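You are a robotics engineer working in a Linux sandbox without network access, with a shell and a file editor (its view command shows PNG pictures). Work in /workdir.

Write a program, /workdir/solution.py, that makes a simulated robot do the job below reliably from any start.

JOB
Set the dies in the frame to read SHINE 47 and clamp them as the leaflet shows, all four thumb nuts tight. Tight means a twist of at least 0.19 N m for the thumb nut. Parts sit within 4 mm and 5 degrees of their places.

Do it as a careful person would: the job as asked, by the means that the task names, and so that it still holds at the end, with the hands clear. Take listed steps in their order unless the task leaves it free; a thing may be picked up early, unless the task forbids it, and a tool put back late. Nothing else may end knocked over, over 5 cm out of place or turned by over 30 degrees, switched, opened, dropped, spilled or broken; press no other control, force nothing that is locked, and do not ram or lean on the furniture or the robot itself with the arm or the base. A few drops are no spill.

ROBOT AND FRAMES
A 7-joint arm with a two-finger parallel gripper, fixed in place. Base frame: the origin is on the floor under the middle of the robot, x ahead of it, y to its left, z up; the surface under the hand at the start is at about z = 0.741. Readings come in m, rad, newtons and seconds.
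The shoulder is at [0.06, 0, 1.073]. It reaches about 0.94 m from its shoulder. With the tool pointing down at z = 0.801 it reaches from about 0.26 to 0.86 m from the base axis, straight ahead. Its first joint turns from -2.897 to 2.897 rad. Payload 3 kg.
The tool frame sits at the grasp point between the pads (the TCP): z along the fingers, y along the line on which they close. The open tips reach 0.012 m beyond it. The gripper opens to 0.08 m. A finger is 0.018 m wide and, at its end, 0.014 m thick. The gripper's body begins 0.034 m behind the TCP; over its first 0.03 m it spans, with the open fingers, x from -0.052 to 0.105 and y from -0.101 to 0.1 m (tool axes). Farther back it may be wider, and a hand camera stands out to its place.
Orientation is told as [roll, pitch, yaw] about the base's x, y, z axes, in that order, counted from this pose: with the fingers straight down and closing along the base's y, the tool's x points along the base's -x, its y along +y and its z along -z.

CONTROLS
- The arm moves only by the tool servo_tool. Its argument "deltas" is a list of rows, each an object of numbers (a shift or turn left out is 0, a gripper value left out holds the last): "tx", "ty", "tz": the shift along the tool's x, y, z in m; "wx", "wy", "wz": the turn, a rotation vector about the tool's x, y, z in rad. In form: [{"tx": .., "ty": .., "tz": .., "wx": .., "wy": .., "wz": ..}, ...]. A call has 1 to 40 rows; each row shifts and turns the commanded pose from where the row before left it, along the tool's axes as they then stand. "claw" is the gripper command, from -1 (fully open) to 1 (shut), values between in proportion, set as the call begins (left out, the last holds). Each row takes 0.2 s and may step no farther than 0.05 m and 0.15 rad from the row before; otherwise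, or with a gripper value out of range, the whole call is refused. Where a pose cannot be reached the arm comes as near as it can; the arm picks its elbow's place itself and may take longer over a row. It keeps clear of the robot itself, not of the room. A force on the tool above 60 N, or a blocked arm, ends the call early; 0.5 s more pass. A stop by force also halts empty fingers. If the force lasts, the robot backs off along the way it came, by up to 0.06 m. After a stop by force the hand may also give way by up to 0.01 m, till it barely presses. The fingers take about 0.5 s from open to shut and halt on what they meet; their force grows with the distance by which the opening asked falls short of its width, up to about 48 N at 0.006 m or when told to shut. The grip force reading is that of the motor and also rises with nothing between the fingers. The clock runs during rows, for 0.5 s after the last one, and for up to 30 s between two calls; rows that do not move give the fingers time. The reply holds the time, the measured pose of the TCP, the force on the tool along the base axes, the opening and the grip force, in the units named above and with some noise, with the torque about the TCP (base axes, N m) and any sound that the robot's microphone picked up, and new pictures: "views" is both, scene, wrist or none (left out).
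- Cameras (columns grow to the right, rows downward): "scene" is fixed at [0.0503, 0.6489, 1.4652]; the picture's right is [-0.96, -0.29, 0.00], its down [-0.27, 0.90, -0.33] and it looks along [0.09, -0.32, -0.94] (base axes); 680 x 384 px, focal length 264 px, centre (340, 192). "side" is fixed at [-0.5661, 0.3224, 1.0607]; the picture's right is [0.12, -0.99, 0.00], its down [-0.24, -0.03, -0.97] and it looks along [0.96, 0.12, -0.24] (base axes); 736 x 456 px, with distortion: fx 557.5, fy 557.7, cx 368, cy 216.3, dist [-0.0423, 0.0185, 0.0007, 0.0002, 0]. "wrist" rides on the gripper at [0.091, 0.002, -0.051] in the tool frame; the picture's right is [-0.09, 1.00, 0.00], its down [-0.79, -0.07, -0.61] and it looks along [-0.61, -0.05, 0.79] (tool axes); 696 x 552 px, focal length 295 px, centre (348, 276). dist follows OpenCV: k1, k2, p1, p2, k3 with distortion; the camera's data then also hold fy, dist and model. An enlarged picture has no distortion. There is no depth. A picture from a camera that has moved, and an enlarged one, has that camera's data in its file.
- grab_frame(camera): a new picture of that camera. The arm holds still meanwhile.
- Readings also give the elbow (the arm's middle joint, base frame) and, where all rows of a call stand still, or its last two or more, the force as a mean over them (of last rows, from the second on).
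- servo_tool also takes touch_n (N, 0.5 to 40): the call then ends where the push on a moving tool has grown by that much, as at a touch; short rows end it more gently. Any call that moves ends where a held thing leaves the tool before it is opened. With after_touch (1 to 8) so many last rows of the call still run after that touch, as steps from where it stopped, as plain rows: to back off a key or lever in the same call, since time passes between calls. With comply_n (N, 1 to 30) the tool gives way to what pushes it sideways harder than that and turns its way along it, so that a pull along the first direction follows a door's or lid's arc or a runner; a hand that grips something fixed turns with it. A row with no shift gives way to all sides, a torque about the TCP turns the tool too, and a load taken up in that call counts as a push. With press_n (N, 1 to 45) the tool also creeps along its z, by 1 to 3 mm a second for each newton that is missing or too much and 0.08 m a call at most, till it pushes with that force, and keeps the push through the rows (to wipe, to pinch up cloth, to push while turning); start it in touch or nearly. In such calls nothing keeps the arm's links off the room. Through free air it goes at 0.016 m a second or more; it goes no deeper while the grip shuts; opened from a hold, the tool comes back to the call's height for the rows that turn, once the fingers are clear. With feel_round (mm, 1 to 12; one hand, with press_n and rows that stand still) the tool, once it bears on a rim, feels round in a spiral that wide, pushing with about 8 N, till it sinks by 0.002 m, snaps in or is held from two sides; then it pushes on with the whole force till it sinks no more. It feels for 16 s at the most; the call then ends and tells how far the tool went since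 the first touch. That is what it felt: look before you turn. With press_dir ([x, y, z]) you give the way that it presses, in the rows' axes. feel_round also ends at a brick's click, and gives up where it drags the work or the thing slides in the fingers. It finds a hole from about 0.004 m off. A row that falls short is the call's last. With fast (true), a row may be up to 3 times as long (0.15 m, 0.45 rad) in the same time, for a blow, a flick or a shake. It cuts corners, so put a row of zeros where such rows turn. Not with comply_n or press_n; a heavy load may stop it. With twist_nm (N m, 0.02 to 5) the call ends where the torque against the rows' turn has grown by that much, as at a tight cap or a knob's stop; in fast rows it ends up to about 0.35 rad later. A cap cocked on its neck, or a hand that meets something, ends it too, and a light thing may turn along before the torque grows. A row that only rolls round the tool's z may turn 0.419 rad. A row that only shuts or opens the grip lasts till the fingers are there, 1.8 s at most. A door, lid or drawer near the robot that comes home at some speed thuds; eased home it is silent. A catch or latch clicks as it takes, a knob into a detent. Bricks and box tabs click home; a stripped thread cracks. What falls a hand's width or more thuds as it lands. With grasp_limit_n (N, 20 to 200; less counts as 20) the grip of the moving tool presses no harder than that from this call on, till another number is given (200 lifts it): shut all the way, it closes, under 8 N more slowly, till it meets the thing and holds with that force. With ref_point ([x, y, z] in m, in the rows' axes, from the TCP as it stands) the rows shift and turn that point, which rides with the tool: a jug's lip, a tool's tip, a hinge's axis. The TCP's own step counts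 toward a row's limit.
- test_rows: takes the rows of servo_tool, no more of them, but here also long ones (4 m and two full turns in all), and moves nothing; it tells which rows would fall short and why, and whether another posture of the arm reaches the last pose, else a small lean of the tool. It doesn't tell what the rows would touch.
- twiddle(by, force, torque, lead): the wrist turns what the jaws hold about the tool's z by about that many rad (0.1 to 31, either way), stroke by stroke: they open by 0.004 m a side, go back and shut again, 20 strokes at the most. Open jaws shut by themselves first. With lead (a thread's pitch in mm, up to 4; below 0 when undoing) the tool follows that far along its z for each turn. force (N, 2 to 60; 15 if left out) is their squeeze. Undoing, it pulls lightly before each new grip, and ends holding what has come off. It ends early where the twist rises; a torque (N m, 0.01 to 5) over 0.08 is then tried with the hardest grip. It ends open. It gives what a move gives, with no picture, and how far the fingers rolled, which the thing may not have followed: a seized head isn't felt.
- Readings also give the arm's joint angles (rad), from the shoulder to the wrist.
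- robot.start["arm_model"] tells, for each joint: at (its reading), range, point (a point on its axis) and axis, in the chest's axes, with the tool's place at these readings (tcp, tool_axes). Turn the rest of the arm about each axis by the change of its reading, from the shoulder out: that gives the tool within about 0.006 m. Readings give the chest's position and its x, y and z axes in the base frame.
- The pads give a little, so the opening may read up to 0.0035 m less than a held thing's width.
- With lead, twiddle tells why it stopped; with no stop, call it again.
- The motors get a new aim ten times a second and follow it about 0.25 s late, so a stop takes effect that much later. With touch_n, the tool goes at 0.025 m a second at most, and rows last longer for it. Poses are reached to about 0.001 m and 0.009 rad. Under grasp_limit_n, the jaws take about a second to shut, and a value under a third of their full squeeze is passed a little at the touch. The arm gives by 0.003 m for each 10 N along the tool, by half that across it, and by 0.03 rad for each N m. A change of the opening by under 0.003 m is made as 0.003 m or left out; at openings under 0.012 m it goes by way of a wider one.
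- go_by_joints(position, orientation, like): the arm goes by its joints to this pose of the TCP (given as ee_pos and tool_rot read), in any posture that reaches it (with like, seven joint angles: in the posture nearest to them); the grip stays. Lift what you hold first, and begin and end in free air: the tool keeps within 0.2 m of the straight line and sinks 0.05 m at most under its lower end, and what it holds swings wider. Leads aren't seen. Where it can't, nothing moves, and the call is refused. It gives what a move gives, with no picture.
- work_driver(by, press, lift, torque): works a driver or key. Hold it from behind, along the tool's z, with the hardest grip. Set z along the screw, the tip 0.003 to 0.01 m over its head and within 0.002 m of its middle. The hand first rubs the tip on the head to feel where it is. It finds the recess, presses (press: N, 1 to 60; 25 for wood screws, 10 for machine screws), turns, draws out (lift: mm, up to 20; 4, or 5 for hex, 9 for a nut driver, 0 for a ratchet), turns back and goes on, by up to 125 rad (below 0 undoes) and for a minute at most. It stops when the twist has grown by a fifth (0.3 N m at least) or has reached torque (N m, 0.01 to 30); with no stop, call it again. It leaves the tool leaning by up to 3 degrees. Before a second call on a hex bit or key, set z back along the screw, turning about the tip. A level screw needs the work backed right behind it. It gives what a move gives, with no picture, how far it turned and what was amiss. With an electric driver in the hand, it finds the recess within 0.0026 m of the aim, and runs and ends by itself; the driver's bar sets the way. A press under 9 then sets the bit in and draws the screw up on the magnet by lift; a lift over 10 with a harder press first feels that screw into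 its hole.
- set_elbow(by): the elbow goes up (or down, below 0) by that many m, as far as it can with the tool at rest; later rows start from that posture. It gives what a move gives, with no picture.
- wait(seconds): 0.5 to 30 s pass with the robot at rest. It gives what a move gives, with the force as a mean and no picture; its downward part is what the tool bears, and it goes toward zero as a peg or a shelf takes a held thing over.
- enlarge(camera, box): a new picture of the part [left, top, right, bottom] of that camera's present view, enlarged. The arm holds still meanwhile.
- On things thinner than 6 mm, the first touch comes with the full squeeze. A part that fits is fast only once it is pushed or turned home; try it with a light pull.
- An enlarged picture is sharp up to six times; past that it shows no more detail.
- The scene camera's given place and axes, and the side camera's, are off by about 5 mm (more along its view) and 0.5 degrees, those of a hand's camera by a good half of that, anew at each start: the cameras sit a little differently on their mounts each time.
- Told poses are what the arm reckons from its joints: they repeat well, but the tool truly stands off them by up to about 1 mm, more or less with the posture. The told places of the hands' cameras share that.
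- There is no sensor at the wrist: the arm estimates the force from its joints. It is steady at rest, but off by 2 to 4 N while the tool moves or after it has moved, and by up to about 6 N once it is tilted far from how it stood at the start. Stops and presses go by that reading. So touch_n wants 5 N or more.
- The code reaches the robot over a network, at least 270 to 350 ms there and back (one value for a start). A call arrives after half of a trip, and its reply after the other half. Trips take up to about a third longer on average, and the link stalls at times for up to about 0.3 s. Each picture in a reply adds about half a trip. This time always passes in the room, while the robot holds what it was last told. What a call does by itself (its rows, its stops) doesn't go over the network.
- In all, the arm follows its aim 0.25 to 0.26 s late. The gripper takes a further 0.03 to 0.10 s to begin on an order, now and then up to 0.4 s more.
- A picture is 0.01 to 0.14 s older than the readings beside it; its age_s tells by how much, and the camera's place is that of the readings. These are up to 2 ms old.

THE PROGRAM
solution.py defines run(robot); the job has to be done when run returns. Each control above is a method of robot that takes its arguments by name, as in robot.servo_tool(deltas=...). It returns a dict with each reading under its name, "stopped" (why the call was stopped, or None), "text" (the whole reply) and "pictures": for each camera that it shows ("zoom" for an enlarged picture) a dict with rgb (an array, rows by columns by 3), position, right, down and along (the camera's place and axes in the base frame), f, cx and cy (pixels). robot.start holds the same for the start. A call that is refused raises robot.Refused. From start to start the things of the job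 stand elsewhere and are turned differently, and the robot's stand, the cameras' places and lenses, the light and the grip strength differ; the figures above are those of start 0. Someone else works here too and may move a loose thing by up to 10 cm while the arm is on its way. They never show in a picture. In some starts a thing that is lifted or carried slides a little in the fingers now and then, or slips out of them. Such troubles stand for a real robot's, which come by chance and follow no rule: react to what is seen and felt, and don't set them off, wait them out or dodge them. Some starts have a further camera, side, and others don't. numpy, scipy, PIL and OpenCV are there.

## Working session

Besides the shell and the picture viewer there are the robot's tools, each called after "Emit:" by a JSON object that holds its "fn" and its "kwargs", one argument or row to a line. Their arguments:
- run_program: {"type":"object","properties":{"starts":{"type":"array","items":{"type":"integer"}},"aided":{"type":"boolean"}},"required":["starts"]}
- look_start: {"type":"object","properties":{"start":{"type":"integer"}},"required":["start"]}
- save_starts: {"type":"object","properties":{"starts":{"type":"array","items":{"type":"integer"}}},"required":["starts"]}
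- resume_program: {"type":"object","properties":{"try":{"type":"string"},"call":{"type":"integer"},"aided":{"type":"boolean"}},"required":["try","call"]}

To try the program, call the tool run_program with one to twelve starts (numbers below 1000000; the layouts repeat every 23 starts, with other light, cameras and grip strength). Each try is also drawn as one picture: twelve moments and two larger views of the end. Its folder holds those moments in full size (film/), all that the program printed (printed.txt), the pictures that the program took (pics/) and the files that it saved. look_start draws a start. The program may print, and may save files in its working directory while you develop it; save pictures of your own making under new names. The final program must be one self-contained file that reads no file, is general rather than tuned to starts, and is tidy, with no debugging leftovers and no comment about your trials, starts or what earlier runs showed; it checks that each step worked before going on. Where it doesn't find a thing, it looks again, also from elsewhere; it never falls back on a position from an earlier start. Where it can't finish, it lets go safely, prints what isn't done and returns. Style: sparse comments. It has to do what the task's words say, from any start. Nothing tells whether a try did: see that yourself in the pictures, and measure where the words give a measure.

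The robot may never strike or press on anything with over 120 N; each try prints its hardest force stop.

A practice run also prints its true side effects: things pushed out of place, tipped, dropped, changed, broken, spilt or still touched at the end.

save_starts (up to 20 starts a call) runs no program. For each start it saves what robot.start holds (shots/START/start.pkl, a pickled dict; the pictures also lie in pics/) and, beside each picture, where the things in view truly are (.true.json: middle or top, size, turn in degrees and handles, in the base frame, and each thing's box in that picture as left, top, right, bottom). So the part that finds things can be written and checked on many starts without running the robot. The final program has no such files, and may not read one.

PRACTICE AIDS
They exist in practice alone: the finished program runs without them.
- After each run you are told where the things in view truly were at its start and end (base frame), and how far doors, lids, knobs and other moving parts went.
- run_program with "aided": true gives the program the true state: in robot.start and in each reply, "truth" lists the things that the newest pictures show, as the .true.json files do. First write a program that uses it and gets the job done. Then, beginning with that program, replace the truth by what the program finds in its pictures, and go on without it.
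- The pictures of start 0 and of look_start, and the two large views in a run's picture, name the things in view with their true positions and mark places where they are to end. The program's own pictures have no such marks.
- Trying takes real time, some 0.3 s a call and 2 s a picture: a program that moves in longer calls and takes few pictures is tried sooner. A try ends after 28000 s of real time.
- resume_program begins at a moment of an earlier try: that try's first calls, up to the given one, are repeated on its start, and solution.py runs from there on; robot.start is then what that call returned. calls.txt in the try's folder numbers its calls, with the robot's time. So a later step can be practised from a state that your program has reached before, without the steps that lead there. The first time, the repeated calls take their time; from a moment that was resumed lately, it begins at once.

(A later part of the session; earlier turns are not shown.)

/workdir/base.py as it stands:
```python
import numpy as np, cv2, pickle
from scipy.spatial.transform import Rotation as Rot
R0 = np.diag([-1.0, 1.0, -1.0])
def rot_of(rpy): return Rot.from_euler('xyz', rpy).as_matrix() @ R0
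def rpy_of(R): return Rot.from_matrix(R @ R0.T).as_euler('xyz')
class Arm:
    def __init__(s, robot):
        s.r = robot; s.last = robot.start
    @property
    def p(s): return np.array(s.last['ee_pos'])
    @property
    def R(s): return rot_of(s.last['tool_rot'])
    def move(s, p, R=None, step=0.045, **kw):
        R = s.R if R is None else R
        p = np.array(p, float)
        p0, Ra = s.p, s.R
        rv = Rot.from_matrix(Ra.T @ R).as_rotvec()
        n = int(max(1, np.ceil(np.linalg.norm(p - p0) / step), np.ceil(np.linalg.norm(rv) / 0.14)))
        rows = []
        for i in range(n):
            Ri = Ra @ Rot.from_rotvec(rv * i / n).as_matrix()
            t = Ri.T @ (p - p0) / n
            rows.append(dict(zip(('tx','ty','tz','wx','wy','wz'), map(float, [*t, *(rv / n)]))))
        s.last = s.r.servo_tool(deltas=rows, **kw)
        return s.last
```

Emit:
{"fn": "run_program", "kwargs": {
  "starts": [0],
  "aided": true
}}

```text
start 0: the program ran to its end; ended at 10 s after 11 calls; force stops 0; side effects: none; picture: runs/002_start0/film.png
truly, at the start (base frame, m): letter s die middle [0.298, 0.571, 0.752], turned 121.0 degrees; letter h die middle [0.02, 0.517, 0.752], turned -97.0 degrees; letter i die middle [0.102, 0.339, 0.752], turned 6.0 degrees; letter n die middle [0.132, 0.615, 0.752], turned 11.0 degrees; letter e die middle [0.582, 0.492, 0.752], turned -107.0 degrees; die spacer middle [-0.022, 0.32, 0.752], turned -97.0 degrees; figure four die middle [0.642, 0.34, 0.752], turned 158.0 degrees; figure seven die middle [0.743, 0.523, 0.752], turned 120.0 degrees; clamp bar middle [0.391, 0.29, 0.746], turned -4.0 degrees; clamp bar middle [0.376, 0.363, 0.746], turned 5.0 degrees; thumb nut middle [0.183,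 0.614, 0.75], turned -94.0 degrees; thumb nut middle [0.555, 0.412, 0.75], turned -176.0 degrees; thumb nut middle [0.143, 0.476, 0.75], turned -132.0 degrees; thumb nut middle [0.513, 0.552, 0.75], turned -2.0 degrees; letter f die middle [-0.089, 0.399, 0.752], turned -41.0 degrees; leaflet middle [0.311, 0.769, 0.876], turned -7.0 degrees
truly, at the end (base frame, m): letter s die middle [0.298, 0.571, 0.752], turned 121.0 degrees; letter h die middle [0.02, 0.517, 0.752], turned -97.0 degrees; letter i die middle [0.102, 0.339, 0.752], turned 6.0 degrees; letter n die middle [0.132, 0.615, 0.752], turned 11.0 degrees; letter e die middle [0.582, 0.492, 0.752], turned -107.0 degrees; die spacer middle [-0.022, 0.32, 0.752], turned -97.0 degrees; figure four die middle [0.642, 0.34, 0.752], turned 158.0 degrees; figure seven die middle [0.743, 0.523, 0.752], turned 120.0 degrees; clamp bar middle [0.391, 0.29, 0.746], turned -4.0 degrees; clamp bar middle [0.376, 0.363, 0.746], turned 5.0 degrees; thumb nut middle [0.183, 0.614, 0.75], turned -94.0 degrees; thumb nut middle [0.555, 0.412, 0.75], turned -176.0 degrees; thumb nut middle [0.143, 0.476, 0.75], turned -132.0 degrees; thumb nut middle [0.513, 0.552, 0.75], turned -2.0 degrees; leaflet middle [0.311, 0.769, 0.876], turned -7.0 degrees
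clock: 3.0
ee_pos: [0.2899, 0.5006, 1.0504]
tool_rot: [-0.005, -0.398, 1.454]
wrist_force: [-1.0, -0.2, 0.3]
torque: [-0.08, -0.04, -0.06]
width: 0.0799
finger_force: 0.1
joint angles: [1.412, -0.115, -0.283, 2.386, 0.185, 0.494, -0.473]
elbow: [0.0889, 0.038, 1.3961]
joints allow a turn about the tool's z of: [2.618, -4.014]
chest position: [-0.0, 0.0002, 1.073]
chest axes: [[1.0, 0.0, 0.0], [0.0, 1.0, 0.0], [0.0, 0.0, 1.0]]
1.38 times; it has an f, cx and cy of its own
{'position': array([0.274 , 0.3978, 1.0616]), 'right': array([-0.979 ,  0.2016,  0.0282]), 'down': array([0.1241, 0.4817, 0.8675]), 'along': array([ 0.1613,  0.8528, -0.4966]), 'f': 406.6, 'cx': 345.2, 'cy': 298.1, 'age_s': 0.03, 'rgb': (552, 696, 3)}
2.76 times; it has an f, cx and cy of its own
{'position': array([0.2739, 0.3978, 1.0617]), 'right': array([-0.979 ,  0.2017,  0.0281]), 'down': array([0.1242, 0.4817, 0.8675]), 'along': array([ 0.1614,  0.8528, -0.4967]), 'f': 813.2, 'cx': 687.5, 'cy': 596.2, 'age_s': 0.029, 'rgb': (552, 696, 3)}
2.76 times; it has an f, cx and cy of its own
{'position': array([0.2739, 0.3978, 1.0617]), 'right': array([-0.979 ,  0.2017,  0.0281]), 'down': array([0.1242, 0.4817, 0.8674]), 'along': array([ 0.1614,  0.8527, -0.4967]), 'f': 813.2, 'cx': -2.5, 'cy': 596.2, 'age_s': 0.028, 'rgb': (552, 696, 3)}
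2.76 times; it has an f, cx and cy of its own
{'position': array([0.2739, 0.3978, 1.0616]), 'right': array([-0.979 ,  0.2017,  0.0281]), 'down': array([0.1242, 0.4818, 0.8674]), 'along': array([ 0.1614,  0.8527, -0.4968]), 'f': 813.2, 'cx': 687.5, 'cy': 154.6, 'age_s': 0.04, 'rgb': (552, 696, 3)}
2.76 times; it has an f, cx and cy of its own
{'position': array([0.2739, 0.3978, 1.0617]), 'right': array([-0.979 ,  0.2016,  0.0281]), 'down': array([0.1242, 0.4818, 0.8674]), 'along': array([ 0.1613,  0.8527, -0.4967]), 'f': 813.2, 'cx': -2.5, 'cy': 154.6, 'age_s': 0.029, 'rgb': (552, 696, 3)}
clock: 7.8
ee_pos: [0.3598, 0.5186, 0.9801]
tool_rot: [0.005, 0.545, 1.447]
wrist_force: [-2.6, -1.9, -0.4]
torque: [0.03, -0.25, 0.08]
width: 0.0799
finger_force: 0.1
joint angles: [1.368, 0.602, -0.344, 1.445, -0.014, 1.63, -0.412]
elbow: [0.136, 0.232, 1.29]
joints allow a turn about the tool's z of: [2.967, -3.491]
chest position: [-0.0001, 0.0002, 1.073]
chest axes: [[1.0, 0.0, 0.0001], [0.0, 1.0, 0.0], [-0.0001, 0.0, 1.0]]
```

Emit:
{"fn": "save_starts", "kwargs": {
  "starts": [12,13,14,15,16,17,18,19,20,21,22]
}}

```text
shots/12: start.pkl, pics/000_scene.true.json, pics/000_wrist.true.json, pics/000_side.true.json
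shots/13: start.pkl, pics/000_scene.true.json, pics/000_wrist.true.json, pics/000_side.true.json
shots/14: start.pkl, pics/000_scene.true.json, pics/000_wrist.true.json, pics/000_side.true.json
shots/15: start.pkl, pics/000_scene.true.json, pics/000_wrist.true.json, pics/000_side.true.json
shots/16: start.pkl, pics/000_scene.true.json, pics/000_wrist.true.json, pics/000_side.true.json
shots/17: start.pkl, pics/000_scene.true.json, pics/000_wrist.true.json, pics/000_side.true.json
shots/18: start.pkl, pics/000_scene.true.json, pics/000_wrist.true.json, pics/000_side.true.json
shots/19: start.pkl, pics/000_scene.true.json, pics/000_wrist.true.json, pics/000_side.true.json
shots/20: start.pkl, pics/000_scene.true.json, pics/000_wrist.true.json, pics/000_side.true.json
shots/21: start.pkl, pics/000_scene.true.json, pics/000_wrist.true.json, pics/000_side.true.json
shots/22: start.pkl, pics/000_scene.true.json, pics/000_wrist.true.json, pics/000_side.true.json
```

```bash
cd /workdir; ls runs/002_start0 runs/002_start0/*/; cat runs/002_start0/calls.txt | cut -c1-200
```

```text
runs/002_start0:
calls.txt
film
film.png
pics
printed.txt
solution.py

runs/002_start0/film/:
00_0s.png
01_0s.png
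02_0s.png
03_5s.png
04_5s.png
05_5s.png
06_5s.png
07_5s.png
08_5s.png
09_10s.png
10_10s.png
11_10s.png

runs/002_start0/pics/:
000_scene.json
000_scene.png
000_side.json
000_side.png
000_wrist.json
000_wrist.png
001_wrist.json
001_wrist.png
002_zoom.json
002_zoom.png
003_zoom.json
003_zoom.png
004_zoom.json
004_zoom.png
005_zoom.json
005_zoom.png
006_zoom.json
006_zoom.png
008_wrist.json
008_wrist.png
009_zoom.json
009_zoom.png
010_zoom.json
010_zoom.png
011_zoom.json
011_zoom.png
012_zoom.json
012_zoom.png
1 3.0 s servo_tool
2 3.4 s enlarge
3 3.9 s enlarge
4 4.4 s enlarge
5 4.9 s enlarge
6 5.4 s enlarge
7 7.8 s servo_tool
8 8.3 s enlarge
9 8.8 s enlarge
10 9.3 s enlarge
11 9.8 s enlarge
```

```bash
cd /workdir; cat > mont.py <<'EOF'
import sys,cv2,numpy as np
def mont(out, ims, cols=2, rot=False, scale=1.0):
    ims=[cv2.imread(i) if isinstance(i,str) else i for i in ims]
    if rot: ims=[i[::-1,::-1] for i in ims]
    ims=[cv2.cvtColor(i,cv2.COLOR_GRAY2BGR) if i.ndim==2 else i for i in ims]
    h=max(i.shape[0] for i in ims); w=max(i.shape[1] for i in ims)
    rows=-(-len(ims)//cols)
    M=np.zeros((rows*h,cols*w,3),np.uint8)
    for k,i in enumerate(ims):
        M[k//cols*h:k//cols*h+i.shape[0],k%cols*w:k%cols*w+i.shape[1]]=i
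    if scale!=1: M=cv2.resize(M,None,fx=scale,fy=scale,interpolation=cv2.INTER_AREA if scale<1 else cv2.INTER_CUBIC)
    cv2.imwrite(out,M)
if __name__=='__main__':
    a=sys.argv[1:]
    mont(a[0],a[4:],int(a[1]),a[2]=='r',float(a[3]))
EOF
P=runs/002_start0/pics; python3 mont.py v/a.png 2 r 1 $P/006_zoom.png $P/005_zoom.png $P/004_zoom.png $P/003_zoom.png;python3 mont.py v/b.png 2 r 1 $P/001_wrist.png $P/002_zoom.png $P/008_wrist.png $P/009_zoom.png; python3 mont.py v/c.png 2 n 1 $P/010_zoom.png $P/011_zoom.png $P/012_zoom.png
```

```text
(no output)
```

View /workdir/v/b.png

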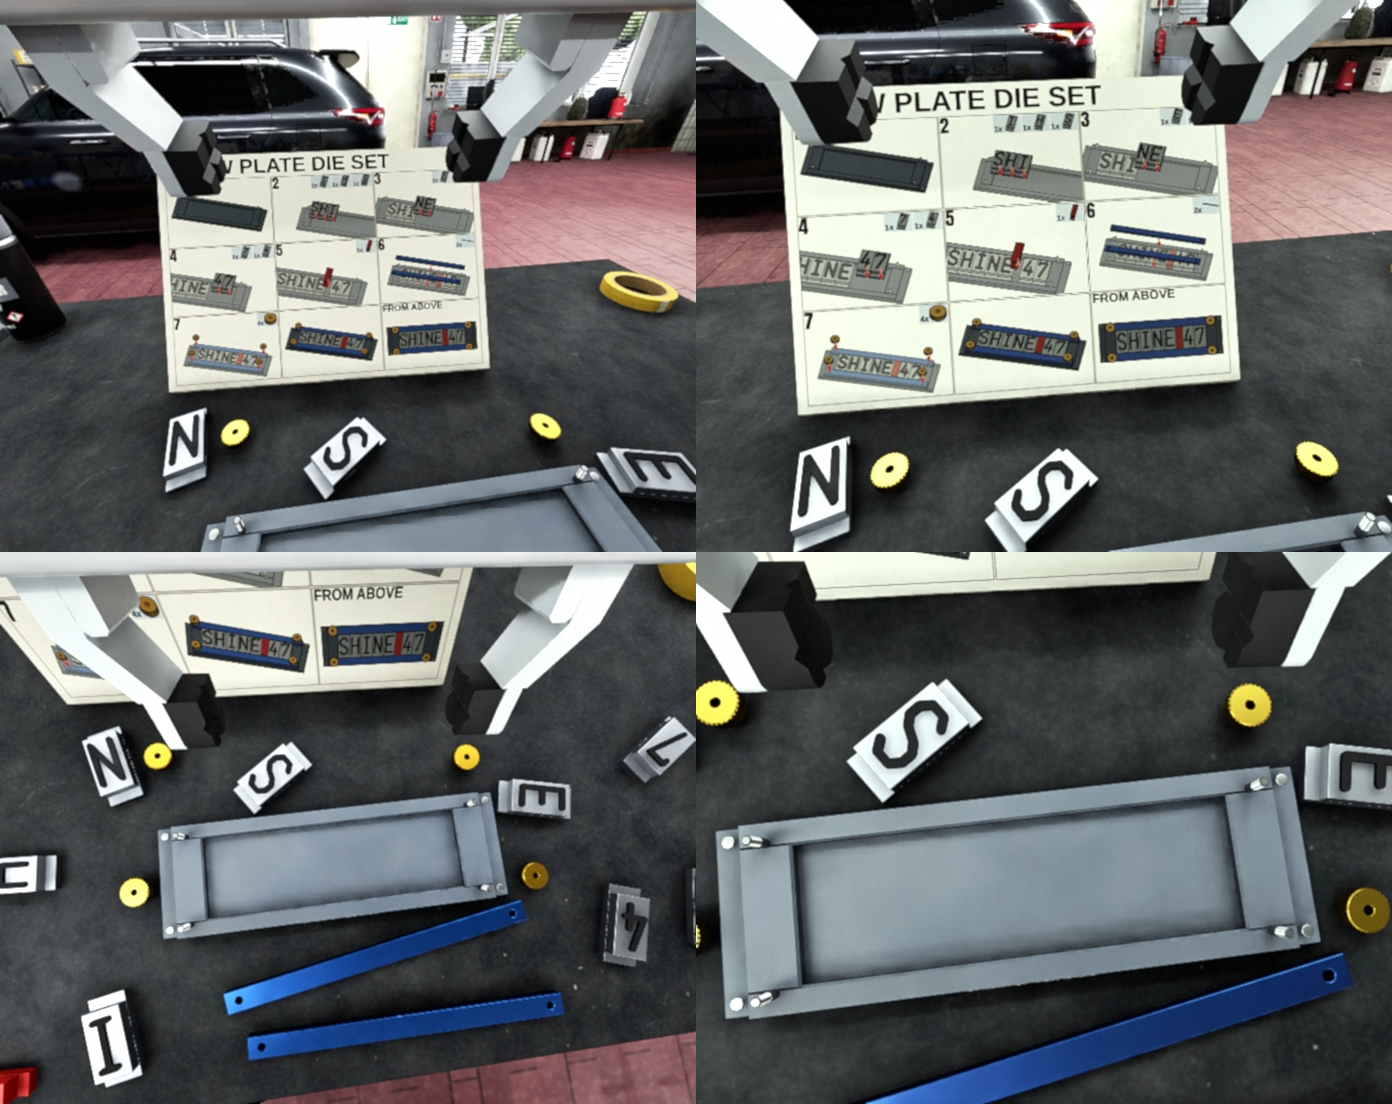

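View /workdir/v/c.png

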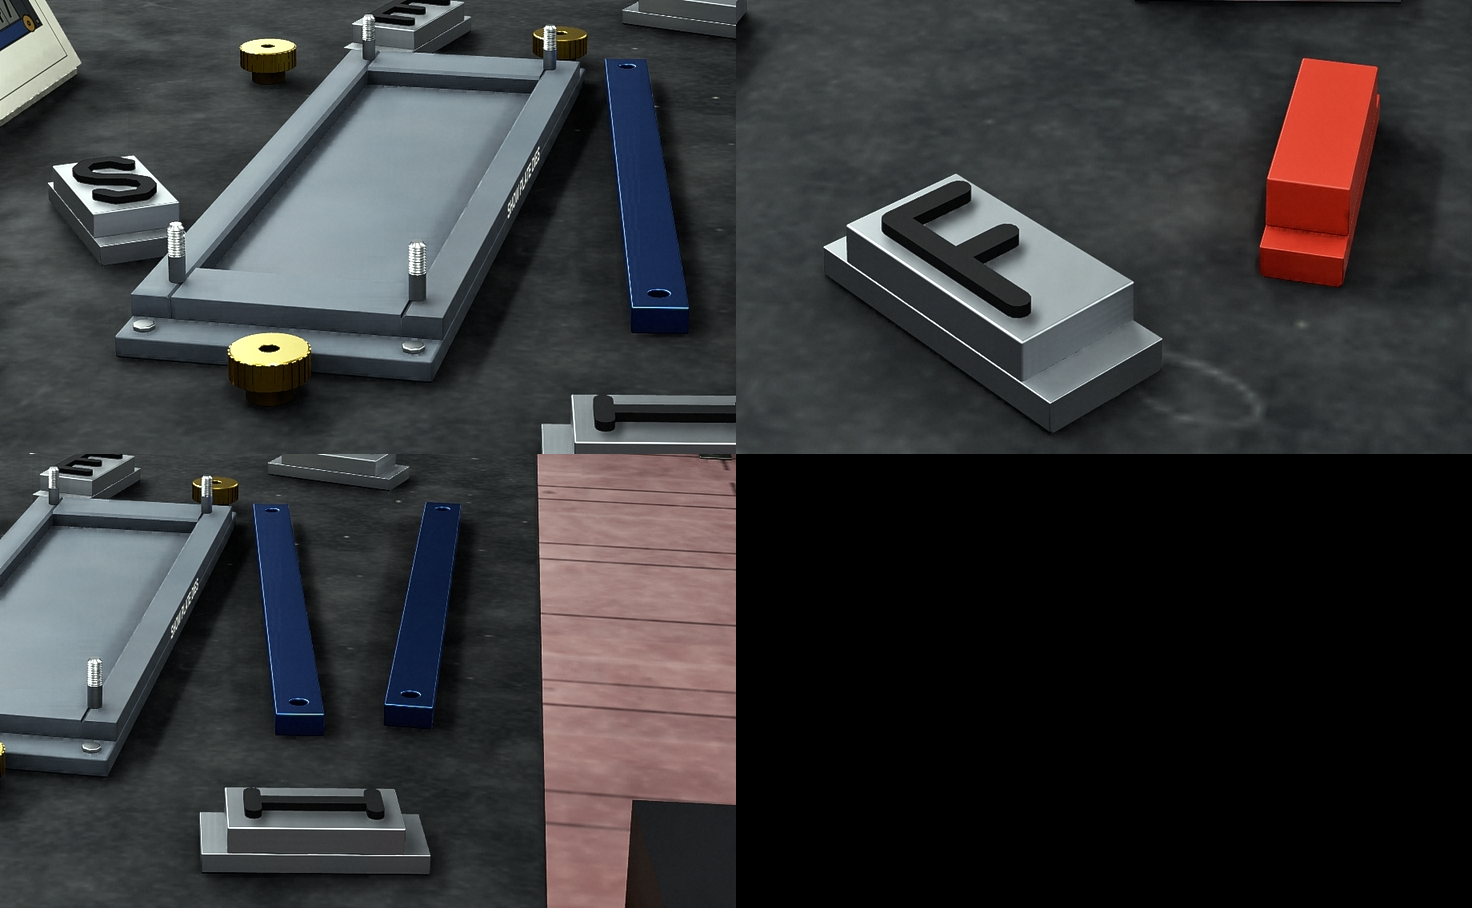

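```bash
cd /workdir; cat > truth.py <<'EOF'
import json,glob,pickle,numpy as np
def truth(s):
    seen={}
    for f in glob.glob(f'/workdir/shots/{s}/pics/*.true.json'):
        for t in json.load(open(f))['things']:
            seen[(t['name'],tuple(t['centre']))]=t
    return [t for k,t in sorted(seen.items())]
def start(s): return pickle.load(open(f'/workdir/shots/{s}/start.pkl','rb'))
EOF
python3 -c "
from truth import *
import cv2
from mont import mont
ims=[]
for s in range(23):
    T=truth(s); d=start(s)
    rr=[np.hypot(t['centre'][0]-.06,t['centre'][1]) for t in T if t['name'] not in('leaflet','letter f die','figure one die')]
    bar=[t for t in T if t['name']=='clamp bar'][0]
    print(s,len(T),'ee',d['ee_pos'],'r %.3f %.3f'%(min(rr),max(rr)),bar['size'],bar['foot_top_z'],'tilts',[(t['name'],t['tilt']) for t in T if t['tilt']], [(t['name'],t['centre'],t['yaw'],t['size']) for t in T if 'die' not in t['name'] and t['name'] not in ('clamp bar','thumb nut')], list(d['pictures']), d['pictures']['wrist']['f'])
    p=d['pictures']['scene']
    xs=np.arange(-0.5,1.3,0.004); ys=np.arange(1.2,-0.7,-0.004)
    X,Y=np.meshgrid(xs,ys); P=np.stack([X,Y,X*0+0.745],-1)-p['position']
    z=np.maximum(P@p['along'],1e-3)
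    im=cv2.remap(p['rgb'],(p['f']*(P@p['right'])/z+p['cx']).astype('f4'),(p['f']*(P@p['down'])/z+p['cy']).astype('f4'),cv2.INTER_LINEAR)[...,::-1].copy()
    cv2.putText(im,str(s),(5,25),0,1,(0,255,0),2); e=d['ee_pos']; cv2.circle(im,(int((e[0]+.5)/.004),int((1.2-e[1])/.004)),5,(0,255,0),-1);cv2.circle(im,(int((.06+.5)/.004),int((1.2)/.004)),200,(0,255,255),1)
    ims.append(im)
mont('v/a.png',ims,6,scale=0.75)
"
```

```text
0 16 ee [0.1702, 0.4297, 1.0808] r 0.330 0.860 [0.326, 0.021, 0.01] [0.741, 0.751] tilts [] [('leaflet', [0.311, 0.769, 0.876], -7.0, [0.427, 0.196, 0.269])] ['scene', 'wrist', 'side'] 294.7
1 15 ee [0.1948, 0.3562, 1.0848] r 0.376 0.881 [0.295, 0.019, 0.009] [0.744, 0.753] tilts [] [] ['scene', 'wrist', 'side'] 273.7
2 15 ee [0.4933, -0.0665, 1.0489] r 0.337 0.844 [0.3, 0.019, 0.009] [0.737, 0.747] tilts [] [] ['scene', 'wrist', 'side'] 277.4
3 15 ee [-0.0215, 0.4484, 1.062] r 0.377 0.798 [0.31, 0.02, 0.01] [0.742, 0.752] tilts [] [] ['scene', 'wrist', 'side'] 298.9
4 15 ee [0.4233, 0.2469, 1.0548] r 0.346 0.764 [0.331, 0.021, 0.01] [0.741, 0.752] tilts [] [] ['scene', 'wrist', 'side'] 267.5
5 14 ee [0.3315, 0.3541, 1.0775] r 0.353 0.858 [0.323, 0.02, 0.01] [0.738, 0.748] tilts [] [] ['scene', 'wrist', 'side'] 253.1
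6 15 ee [0.1938, 0.3958, 1.0826] r 0.359 0.852 [0.332, 0.021, 0.011] [0.74, 0.751] tilts [('thumb nut', 4)] [] ['scene', 'wrist', 'side'] 288.6
7 15 ee [0.1843, 0.3449, 1.076] r 0.325 0.811 [0.314, 0.02, 0.01] [0.734, 0.744] tilts [] [] ['scene', 'wrist', 'side'] 315.1
8 15 ee [0.1931, 0.3496, 1.0694] r 0.406 0.830 [0.294, 0.019, 0.009] [0.743, 0.753] tilts [] [] ['scene', 'wrist', 'side'] 252.5
9 15 ee [0.4002, 0.382, 1.0754] r 0.473 0.862 [0.312, 0.02, 0.01] [0.734, 0.744] tilts [('thumb nut', 4)] [] ['scene', 'wrist', 'side'] 268.2
10 15 ee [0.424, 0.3659, 0.989] r 0.340 0.869 [0.339, 0.021, 0.011] [0.736, 0.747] tilts [] [] ['scene', 'wrist', 'side'] 283.0
11 15 ee [0.475, 0.1862, 1.0126] r 0.359 0.764 [0.323, 0.02, 0.01] [0.747, 0.758] tilts [] [] ['scene', 'wrist', 'side'] 290.7
12 15 ee [0.4182, 0.3719, 0.987] r 0.357 0.854 [0.325, 0.021, 0.01] [0.737, 0.748] tilts [] [] ['scene', 'wrist', 'side'] 258.4
13 15 ee [-0.0168, 0.4655, 1.0671] r 0.354 0.793 [0.339, 0.021, 0.011] [0.739, 0.749] tilts [] [] ['scene', 'wrist', 'side'] 264.1
14 15 ee [0.4585, -0.0544, 1.0395] r 0.464 0.861 [0.324, 0.021, 0.01] [0.74, 0.75] tilts [] [] ['scene', 'wrist', 'side'] 313.4
15 16 ee [0.3431, 0.3777, 1.0359] r 0.338 0.834 [0.293, 0.019, 0.009] [0.735, 0.745] tilts [] [('aerosol can', [0.475, 0.723, 0.838], -84.0, [0.065, 0.065, 0.206])] ['scene', 'wrist', 'side'] 252.8
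16 15 ee [0.3961, 0.2801, 1.0781] r 0.433 0.835 [0.301, 0.019, 0.01] [0.747, 0.757] tilts [] [] ['scene', 'wrist', 'side'] 262.5
17 15 ee [0.4541, 0.0977, 1.0491] r 0.371 0.808 [0.341, 0.022, 0.011] [0.736, 0.746] tilts [] [] ['scene', 'wrist', 'side'] 265.2
18 15 ee [0.034, 0.3862, 1.0831] r 0.404 0.820 [0.327, 0.021, 0.01] [0.738, 0.748] tilts [] [] ['scene', 'wrist', 'side'] 314.3
19 15 ee [0.413, 0.2552, 1.0102] r 0.490 0.840 [0.319, 0.02, 0.01] [0.75, 0.76] tilts [] [] ['scene', 'wrist', 'side'] 301.6
20 15 ee [0.5137, -0.1081, 1.066] r 0.376 0.809 [0.323, 0.02, 0.01] [0.733, 0.743] tilts [] [] ['scene', 'wrist', 'side'] 274.7
21 15 ee [0.3856, 0.2508, 1.0494] r 0.363 0.799 [0.312, 0.02, 0.01] [0.73, 0.74] tilts [] [] ['scene', 'wrist', 'side'] 272.6
22 15 ee [0.4182, 0.0232, 1.0673] r 0.495 0.882 [0.326, 0.021, 0.01] [0.749, 0.759] tilts [] [] ['scene', 'wrist', 'side'] 276.1
```

View /workdir/v/a.png

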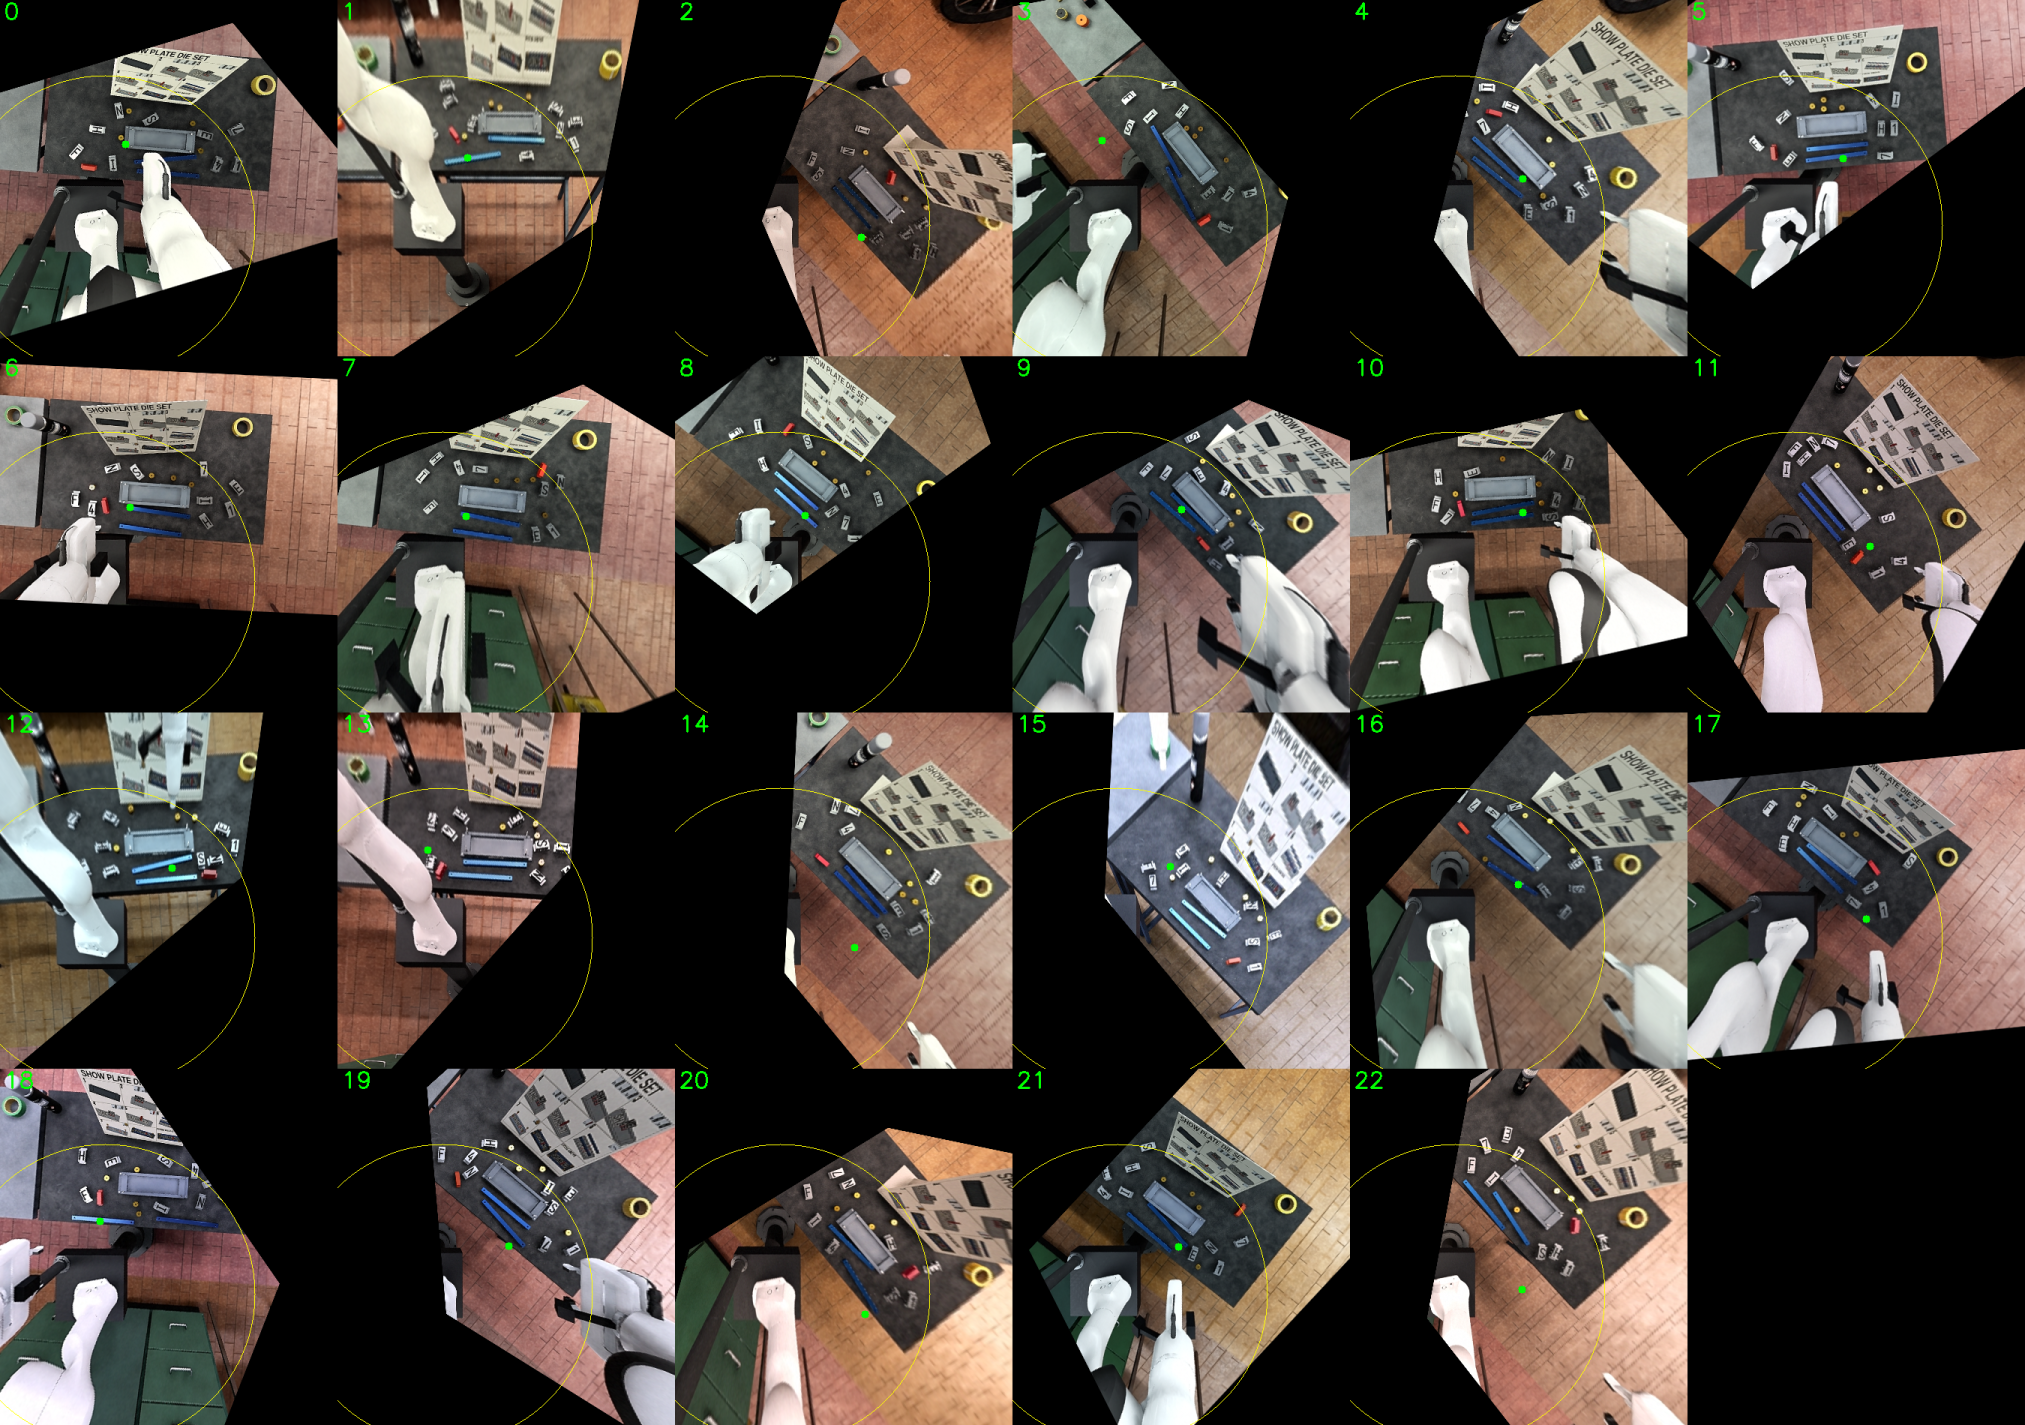

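Emit:
{"fn": "save_starts", "kwargs": {
  "starts": [23,46,69,24,47,500022]
}}

```text
shots/23: start.pkl, pics/000_scene.true.json, pics/000_wrist.true.json, pics/000_side.true.json
shots/46: start.pkl, pics/000_scene.true.json, pics/000_wrist.true.json, pics/000_side.true.json
shots/69: start.pkl, pics/000_scene.true.json, pics/000_wrist.true.json, pics/000_side.true.json
shots/24: start.pkl, pics/000_scene.true.json, pics/000_wrist.true.json, pics/000_side.true.json
shots/47: start.pkl, pics/000_scene.true.json, pics/000_wrist.true.json, pics/000_side.true.json
shots/500022: start.pkl, pics/000_scene.true.json, pics/000_wrist.true.json, pics/000_side.true.json
```

```bash
cd /workdir; python3 -c "
from truth import *
for s in (0,23,46,69,1,24,47,500022):
    T=truth(s); d=start(s)
    print(s,s%23,d['ee_pos'],[(c,p['position'].round(3).tolist(),p['f'],p['rgb'].shape[:2],'dist' in p) for c,p in d['pictures'].items()])
    print('   ',[(t['name'][-8:],t['centre'],t['yaw'],t['tilt']) for t in T if t['name'] in ('letter e die','thumb nut')][:3],T[0]['size'])
print([ (s,[c for c,p in start(s)['pictures'].items() if 'dist' in p]) for s in range(23)])
for s in range(23):
    o=[]
    for t in truth(s):
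        x,y=t['centre'][0]-.06,t['centre'][1]; r=np.hypot(x,y)
        if r>0.785 and t['name'] not in('leaflet','letter f die','figure one die','aerosol can'):
            o.append((t['name'].replace('letter ','').replace('figure ','').replace(' die',''),round(float(r),3),int((t['yaw']+90-np.degrees(np.arctan2(y,x))+90)%180-90)))
    print(s,o)
"
cat base.py > solution.py; cat >> solution.py <<'EOF'
def Rz(a): return Rot.from_euler('z', np.radians(a)).as_matrix()
def run(robot):
    a = Arm(robot)
    def show(tag):
        r=a.last; print(tag, r['clock'], r['ee_pos'], r['tool_rot'], r['wrist_force'], r['torque'], r['width'], r['finger_force'], r['stopped'])
    def rows(rr, **kw):
        a.last = robot.servo_tool(deltas=rr, **kw)
    a.move([0.35,0.45,0.85], rot_of([0,0,0])); show('target .35 .45 .85')
    print(list(a.last.keys()))
    for i in range(3): rows([{'tx':0.0}]); show('zero')
    for i in range(6): rows([{'tx':0.0003}]); show('tx+.3')
    for i in range(6): rows([{'tx':-0.0003}]); show('tx-.3')
    for i in range(5): rows([{'wz':0.003}]); show('wz+3')
    for i in range(5): rows([{'wz':-0.003}]); show('wz-3')
    for i in range(2):
        rows([{'tz':0.03}]); show('down30')
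        rows([{'tz':-0.03}]); show('up30')
    for c in (0,0.5,0.8,1,-0.5,-1):
        rows([{}],claw=c); show('claw %g'%c)
    r=robot.test_rows(deltas=[{'tx':-0.3,'ty':0.3}]); print({k:v for k,v in r.items() if k!='pictures'})
    r=robot.test_rows(deltas=[{'tx':-0.1,'ty':0.1}]); print({k:v for k,v in r.items() if k!='pictures'})
    a.move([0.35,0.47,0.78], rot_of([0,0,0]),claw=0.5); show('above')
    rows([{'tz':0.002}]*20,touch_n=6); show('touch'); print(a.last['text'])
    a.last=robot.wait(seconds=0.5); show('wait')
    for i in range(5): rows([{'tz':-0.0007}]); show('up.7')
    rows([{'tz':-0.04}]*2); show('up')
EOF
```

```text
0 0 [0.1702, 0.4297, 1.0808] [('scene', [0.05, 0.649, 1.465], 264.4, (384, 680), False), ('wrist', [0.079, 0.433, 1.132], 294.7, (552, 696), False), ('side', [-0.566, 0.322, 1.061], 557.5, (456, 736), True)]
    [('er e die', [0.582, 0.492, 0.752], -107.0, 0), ('humb nut', [0.143, 0.476, 0.75], -132.0, 0), ('humb nut', [0.183, 0.614, 0.75], -94.0, 0)] [0.326, 0.021, 0.01]
23 0 [0.4765, 0.0888, 1.0616] [('scene', [0.05, 0.648, 1.306], 205.9, (384, 680), False), ('wrist', [0.389, 0.086, 1.113], 293.9, (552, 696), False), ('side', [1.062, -0.176, 1.202], 577.9, (456, 736), True)]
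    [('er e die', [0.582, 0.492, 0.752], -107.0, 0), ('humb nut', [0.143, 0.476, 0.75], -132.0, 0), ('humb nut', [0.183, 0.614, 0.75], -94.0, 0)] [0.326, 0.021, 0.01]
46 0 [0.4469, 0.0793, 1.0341] [('scene', [0.22, 0.498, 1.464], 212.2, (384, 680), False), ('wrist', [0.36, 0.076, 1.084], 251.8, (552, 696), False), ('side', [-0.52, 0.165, 1.195], 506.1, (456, 736), True)]
    [('er e die', [0.582, 0.492, 0.752], -107.0, 0), ('humb nut', [0.143, 0.476, 0.75], -132.0, 0), ('humb nut', [0.183, 0.614, 0.75], -94.0, 0)] [0.326, 0.021, 0.01]
69 0 [0.1603, 0.5194, 1.0192] [('scene', [0.399, 0.499, 1.305], 230.5, (384, 680), False), ('wrist', [0.072, 0.527, 1.071], 254.6, (552, 696), False), ('side', [1.191, 0.057, 1.202], 583.6, (456, 736), True)]
    [('er e die', [0.582, 0.492, 0.752], -107.0, 0), ('humb nut', [0.143, 0.476, 0.75], -132.0, 0), ('humb nut', [0.183, 0.614, 0.75], -94.0, 0)] [0.326, 0.021, 0.01]
1 1 [0.1948, 0.3562, 1.0848] [('scene', [0.398, -0.648, 1.467], 285.9, (384, 680), False), ('wrist', [0.113, 0.357, 1.133], 273.7, (552, 696), False), ('side', [1.119, -0.109, 1.259], 577.9, (456, 736), True)]
    [('er e die', [0.764, 0.53, 0.754], 98.0, 0), ('humb nut', [0.183, 0.44, 0.752], 72.0, 0), ('humb nut', [0.321, 0.613, 0.752], -67.0, 0)] [0.295, 0.019, 0.009]
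24 1 [0.3909, 0.2078, 1.0756] [('scene', [0.399, -0.497, 1.307], 291.2, (384, 680), False), ('wrist', [0.299, 0.213, 1.128], 313.8, (552, 696), False), ('side', [1.067, -0.199, 1.198], 583.6, (456, 736), True)]
    [('er e die', [0.764, 0.53, 0.754], 98.0, 0), ('humb nut', [0.183, 0.44, 0.752], 72.0, 0), ('humb nut', [0.321, 0.613, 0.752], -67.0, 0)] [0.295, 0.019, 0.009]
47 1 [0.5023, 0.0138, 1.0499] [('scene', [0.219, -0.647, 1.468], 272.4, (384, 680), False), ('wrist', [0.412, 0.01, 1.1], 294.9, (552, 696), False), ('side', [1.072, -0.272, 1.197], 566.5, (456, 736), True)]
    [('er e die', [0.764, 0.53, 0.754], 98.0, 0), ('humb nut', [0.183, 0.44, 0.752], 72.0, 0), ('humb nut', [0.321, 0.613, 0.752], -67.0, 0)] [0.295, 0.019, 0.009]
500022 2 [0.4839, -0.1487, 1.071] [('scene', [0.052, -0.649, 1.46], 279.7, (384, 680), False), ('wrist', [0.395, -0.15, 1.119], 257.8, (552, 696), False), ('side', [-0.609, 0.527, 1.268], 595.4, (456, 736), True)]
    [('er e die', [0.587, -0.078, 0.747], -51.0, 0), ('humb nut', [0.52, -0.077, 0.745], -169.0, 0), ('humb nut', [0.522, 0.386, 0.745], -48.0, 0)] [0.3, 0.019, 0.009]
[(0, ['side']), (1, ['side']), (2, ['side']), (3, ['side']), (4, ['side']), (5, ['side']), (6, ['side']), (7, ['side']), (8, ['side']), (9, ['side']), (10, ['side']), (11, ['side']), (12, ['side']), (13, ['side']), (14, ['side']), (15, ['side']), (16, ['side']), (17, ['side']), (18, ['side']), (19, ['side']), (20, ['side']), (21, ['side']), (22, ['side'])]
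0 [('seven', 0.86, -7)]
1 [('e', 0.881, -28), ('n', 0.79, 43), ('s', 0.845, -72), ('thumb nut', 0.793, 60)]
2 [('h', 0.844, 81), ('thumb nut', 0.798, -85)]
3 [('n', 0.798, -62)]
4 []
5 [('i', 0.858, 32)]
6 [('seven', 0.787, 43), ('e', 0.852, -86)]
7 [('die spacer', 0.788, 19), ('n', 0.811, 40)]
8 [('die spacer', 0.809, -33), ('i', 0.83, 2)]
9 [('n', 0.79, -63), ('s', 0.862, -34)]
10 [('i', 0.869, 26), ('n', 0.828, -3)]
11 []
12 [('e', 0.854, -65), ('thumb nut', 0.797, 27)]
13 [('i', 0.793, -45)]
14 [('i', 0.861, 31)]
15 [('e', 0.831, 21)]
16 [('h', 0.835, 72), ('thumb nut', 0.788, -16)]
17 [('n', 0.808, 68)]
18 [('four', 0.815, 31), ('seven', 0.82, -20)]
19 [('e', 0.838, 10), ('h', 0.824, -78), ('thumb nut', 0.84, 18), ('thumb nut', 0.828, -46)]
20 [('e', 0.809, 10)]
21 [('die spacer', 0.793, 17), ('s', 0.799, -63)]
22 [('four', 0.803, -9), ('seven', 0.799, 32), ('e', 0.882, 4), ('n', 0.81, 83)]
```

Emit:
{"fn": "run_program", "kwargs": {
  "starts": [0],
  "aided": true
}}

```text
start 0: the program ran to its end; ended at 54 s after 47 calls; force stops 0; side effects: none; picture: runs/005_start0/film.png
truly, at the start (base frame, m): letter s die middle [0.298, 0.571, 0.752], turned 121.0 degrees; letter h die middle [0.02, 0.517, 0.752], turned -97.0 degrees; letter i die middle [0.102, 0.339, 0.752], turned 6.0 degrees; letter n die middle [0.132, 0.615, 0.752], turned 11.0 degrees; letter e die middle [0.582, 0.492, 0.752], turned -107.0 degrees; die spacer middle [-0.022, 0.32, 0.752], turned -97.0 degrees; figure four die middle [0.642, 0.34, 0.752], turned 158.0 degrees; figure seven die middle [0.743, 0.523, 0.752], turned 120.0 degrees; clamp bar middle [0.391, 0.29, 0.746], turned -4.0 degrees; clamp bar middle [0.376, 0.363, 0.746], turned 5.0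 degrees; thumb nut middle [0.183, 0.614, 0.75], turned -94.0 degrees; thumb nut middle [0.555, 0.412, 0.75], turned -176.0 degrees; thumb nut middle [0.143, 0.476, 0.75], turned -132.0 degrees; thumb nut middle [0.513, 0.552, 0.75], turned -2.0 degrees; letter f die middle [-0.089, 0.399, 0.752], turned -41.0 degrees; leaflet middle [0.311, 0.769, 0.876], turned -7.0 degrees
truly, at the end (base frame, m): letter s die middle [0.298, 0.571, 0.752], turned 121.0 degrees; letter h die middle [0.02, 0.517, 0.752], turned -97.0 degrees; letter i die middle [0.102, 0.339, 0.752], turned 6.0 degrees; letter n die middle [0.132, 0.615, 0.752], turned 11.0 degrees; letter e die middle [0.582, 0.492, 0.752], turned -107.0 degrees; die spacer middle [-0.022, 0.32, 0.752], turned -97.0 degrees; figure four die middle [0.642, 0.34, 0.752], turned 158.0 degrees; figure seven die middle [0.743, 0.523, 0.752], turned 120.0 degrees; clamp bar middle [0.391, 0.29, 0.746], turned -4.0 degrees; clamp bar middle [0.376, 0.363, 0.746], turned 5.0 degrees; thumb nut middle [0.183, 0.614, 0.75], turned -94.0 degrees; thumb nut middle [0.555, 0.412, 0.75], turned -176.0 degrees; thumb nut middle [0.143, 0.476, 0.75], turned -132.0 degrees; thumb nut middle [0.513, 0.552, 0.75], turned -2.0 degrees; leaflet middle [0.311, 0.769, 0.876], turned -7.0 degrees; figure one die middle [0.745, 0.338, 0.752], turned -17.0 degrees
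yaw': -94.0, 'tilt': 0, 'foot_top_z': [0.741, 0.758]}, {'name': 'thumb nut', 'centre': [0.555, 0.412, 0.75], 'size': [0.027, 0.027, 0.018], 'yaw': -176.0, 'tilt': 0, 'foot_top_z': [0.741, 0.758]}, {'name': 'thumb nut', 'centre': [0.143, 0.476, 0.75], 'size': [0.027, 0.027, 0.018], 'yaw': -132.0, 'tilt': 0, 'foot_top_z': [0.741, 0.758]}, {'name': 'thumb nut', 'centre': [0.513, 0.552, 0.75], 'size': [0.027, 0.027, 0.018], 'yaw': -2.0, 'tilt': 0, 'foot_top_z': [0.741, 0.758]}, {'name': 'leaflet', 'centre': [0.311, 0.769, 0.876], 'size': [0.427, 0.196, 0.269], 'yaw': -7.0, 'tilt': 0, 'foot_top_z': [0.741, 1.01]}, {'name': 'figure one die', 'centre': [0.745, 0.338, 0.752], 'size': [0.035, 0.082, 0.022], 'yaw': -17.0, 'tilt': 0, 'foot_top_z': [0.741, 0.763]}]}
above 43.1 [0.3496, 0.4697, 0.7799] [-0.005, -0.004, 0.0] [-1.8, -0.9, 1.3] [0.0, 0.0, 0.08] 0.0203 0.0 None
touch 46.2 [0.3497, 0.4703, 0.7621] [-0.005, -0.004, -0.002] [-2.6, -1.8, 2.6] [0.24, -0.03, 0.05] 0.0203 0.2 stopped in row 11: the force on the tool changed by as much as was asked; the commanded pose now lies on the row's line, as far along as the tool got
clock: 46.2
ee_pos: [0.3497, 0.4703, 0.7621]
tool_rot: [-0.005, -0.004, -0.002]
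wrist_force: [-2.6, -1.8, 2.6]
torque: [0.24, -0.03, 0.05]
width: 0.0203
finger_force: 0.2
joint angles: [1.11, 0.581, -0.079, 2.169, 0.098, 0.398, 0.953]
elbow: [0.174, 0.214, 1.2919]
joints allow a turn about the tool's z of: [1.745, -5.411]
chest position: [-0.0, 0.0002, 1.073]
chest axes: [[1.0, 0.0, 0.0], [0.0, 1.0, 0.0], [0.0, 0.0, 1.0]]
stopped in row 11: the force on the tool changed by as much as was asked; the commanded pose now lies on the row's line, as far along as the tool got
wait 47.6 [0.3497, 0.4704, 0.7621] [-0.005, -0.004, -0.002] [-2.2, -1.6, 1.7] [0.22, -0.06, 0.04] 0.0203 0.0 None
up.7 48.6 [0.3497, 0.4704, 0.7621] [-0.005, -0.004, -0.002] [-2.2, -1.5, 1.9] [0.21, -0.05, 0.04] 0.0203 0.0 None
up.7 49.6 [0.3496, 0.4699, 0.7635] [-0.005, -0.004, -0.002] [-2.6, -0.3, 0.4] [0.05, -0.07, 0.03] 0.0203 0.1 None
up.7 50.7 [0.3495, 0.47, 0.7635] [-0.005, -0.004, -0.002] [-2.5, -0.4, 0.4] [0.06, -0.07, 0.03] 0.0203 0.0 None
up.7 51.7 [0.3495, 0.4701, 0.7644] [-0.005, -0.004, -0.002] [-2.3, -0.6, 0.6] [0.06, -0.04, 0.09] 0.0203 0.1 None
up.7 52.7 [0.3496, 0.4699, 0.7655] [-0.005, -0.004, -0.002] [-1.8, 0.5, 0.5] [-0.1, 0.01, 0.08] 0.0203 0.0 None
up 54.0 [0.3492, 0.47, 0.8452] [-0.005, -0.004, -0.002] [-1.5, -1.4, 0.0] [0.04, -0.01, 0.05] 0.0203 0.1 None
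```

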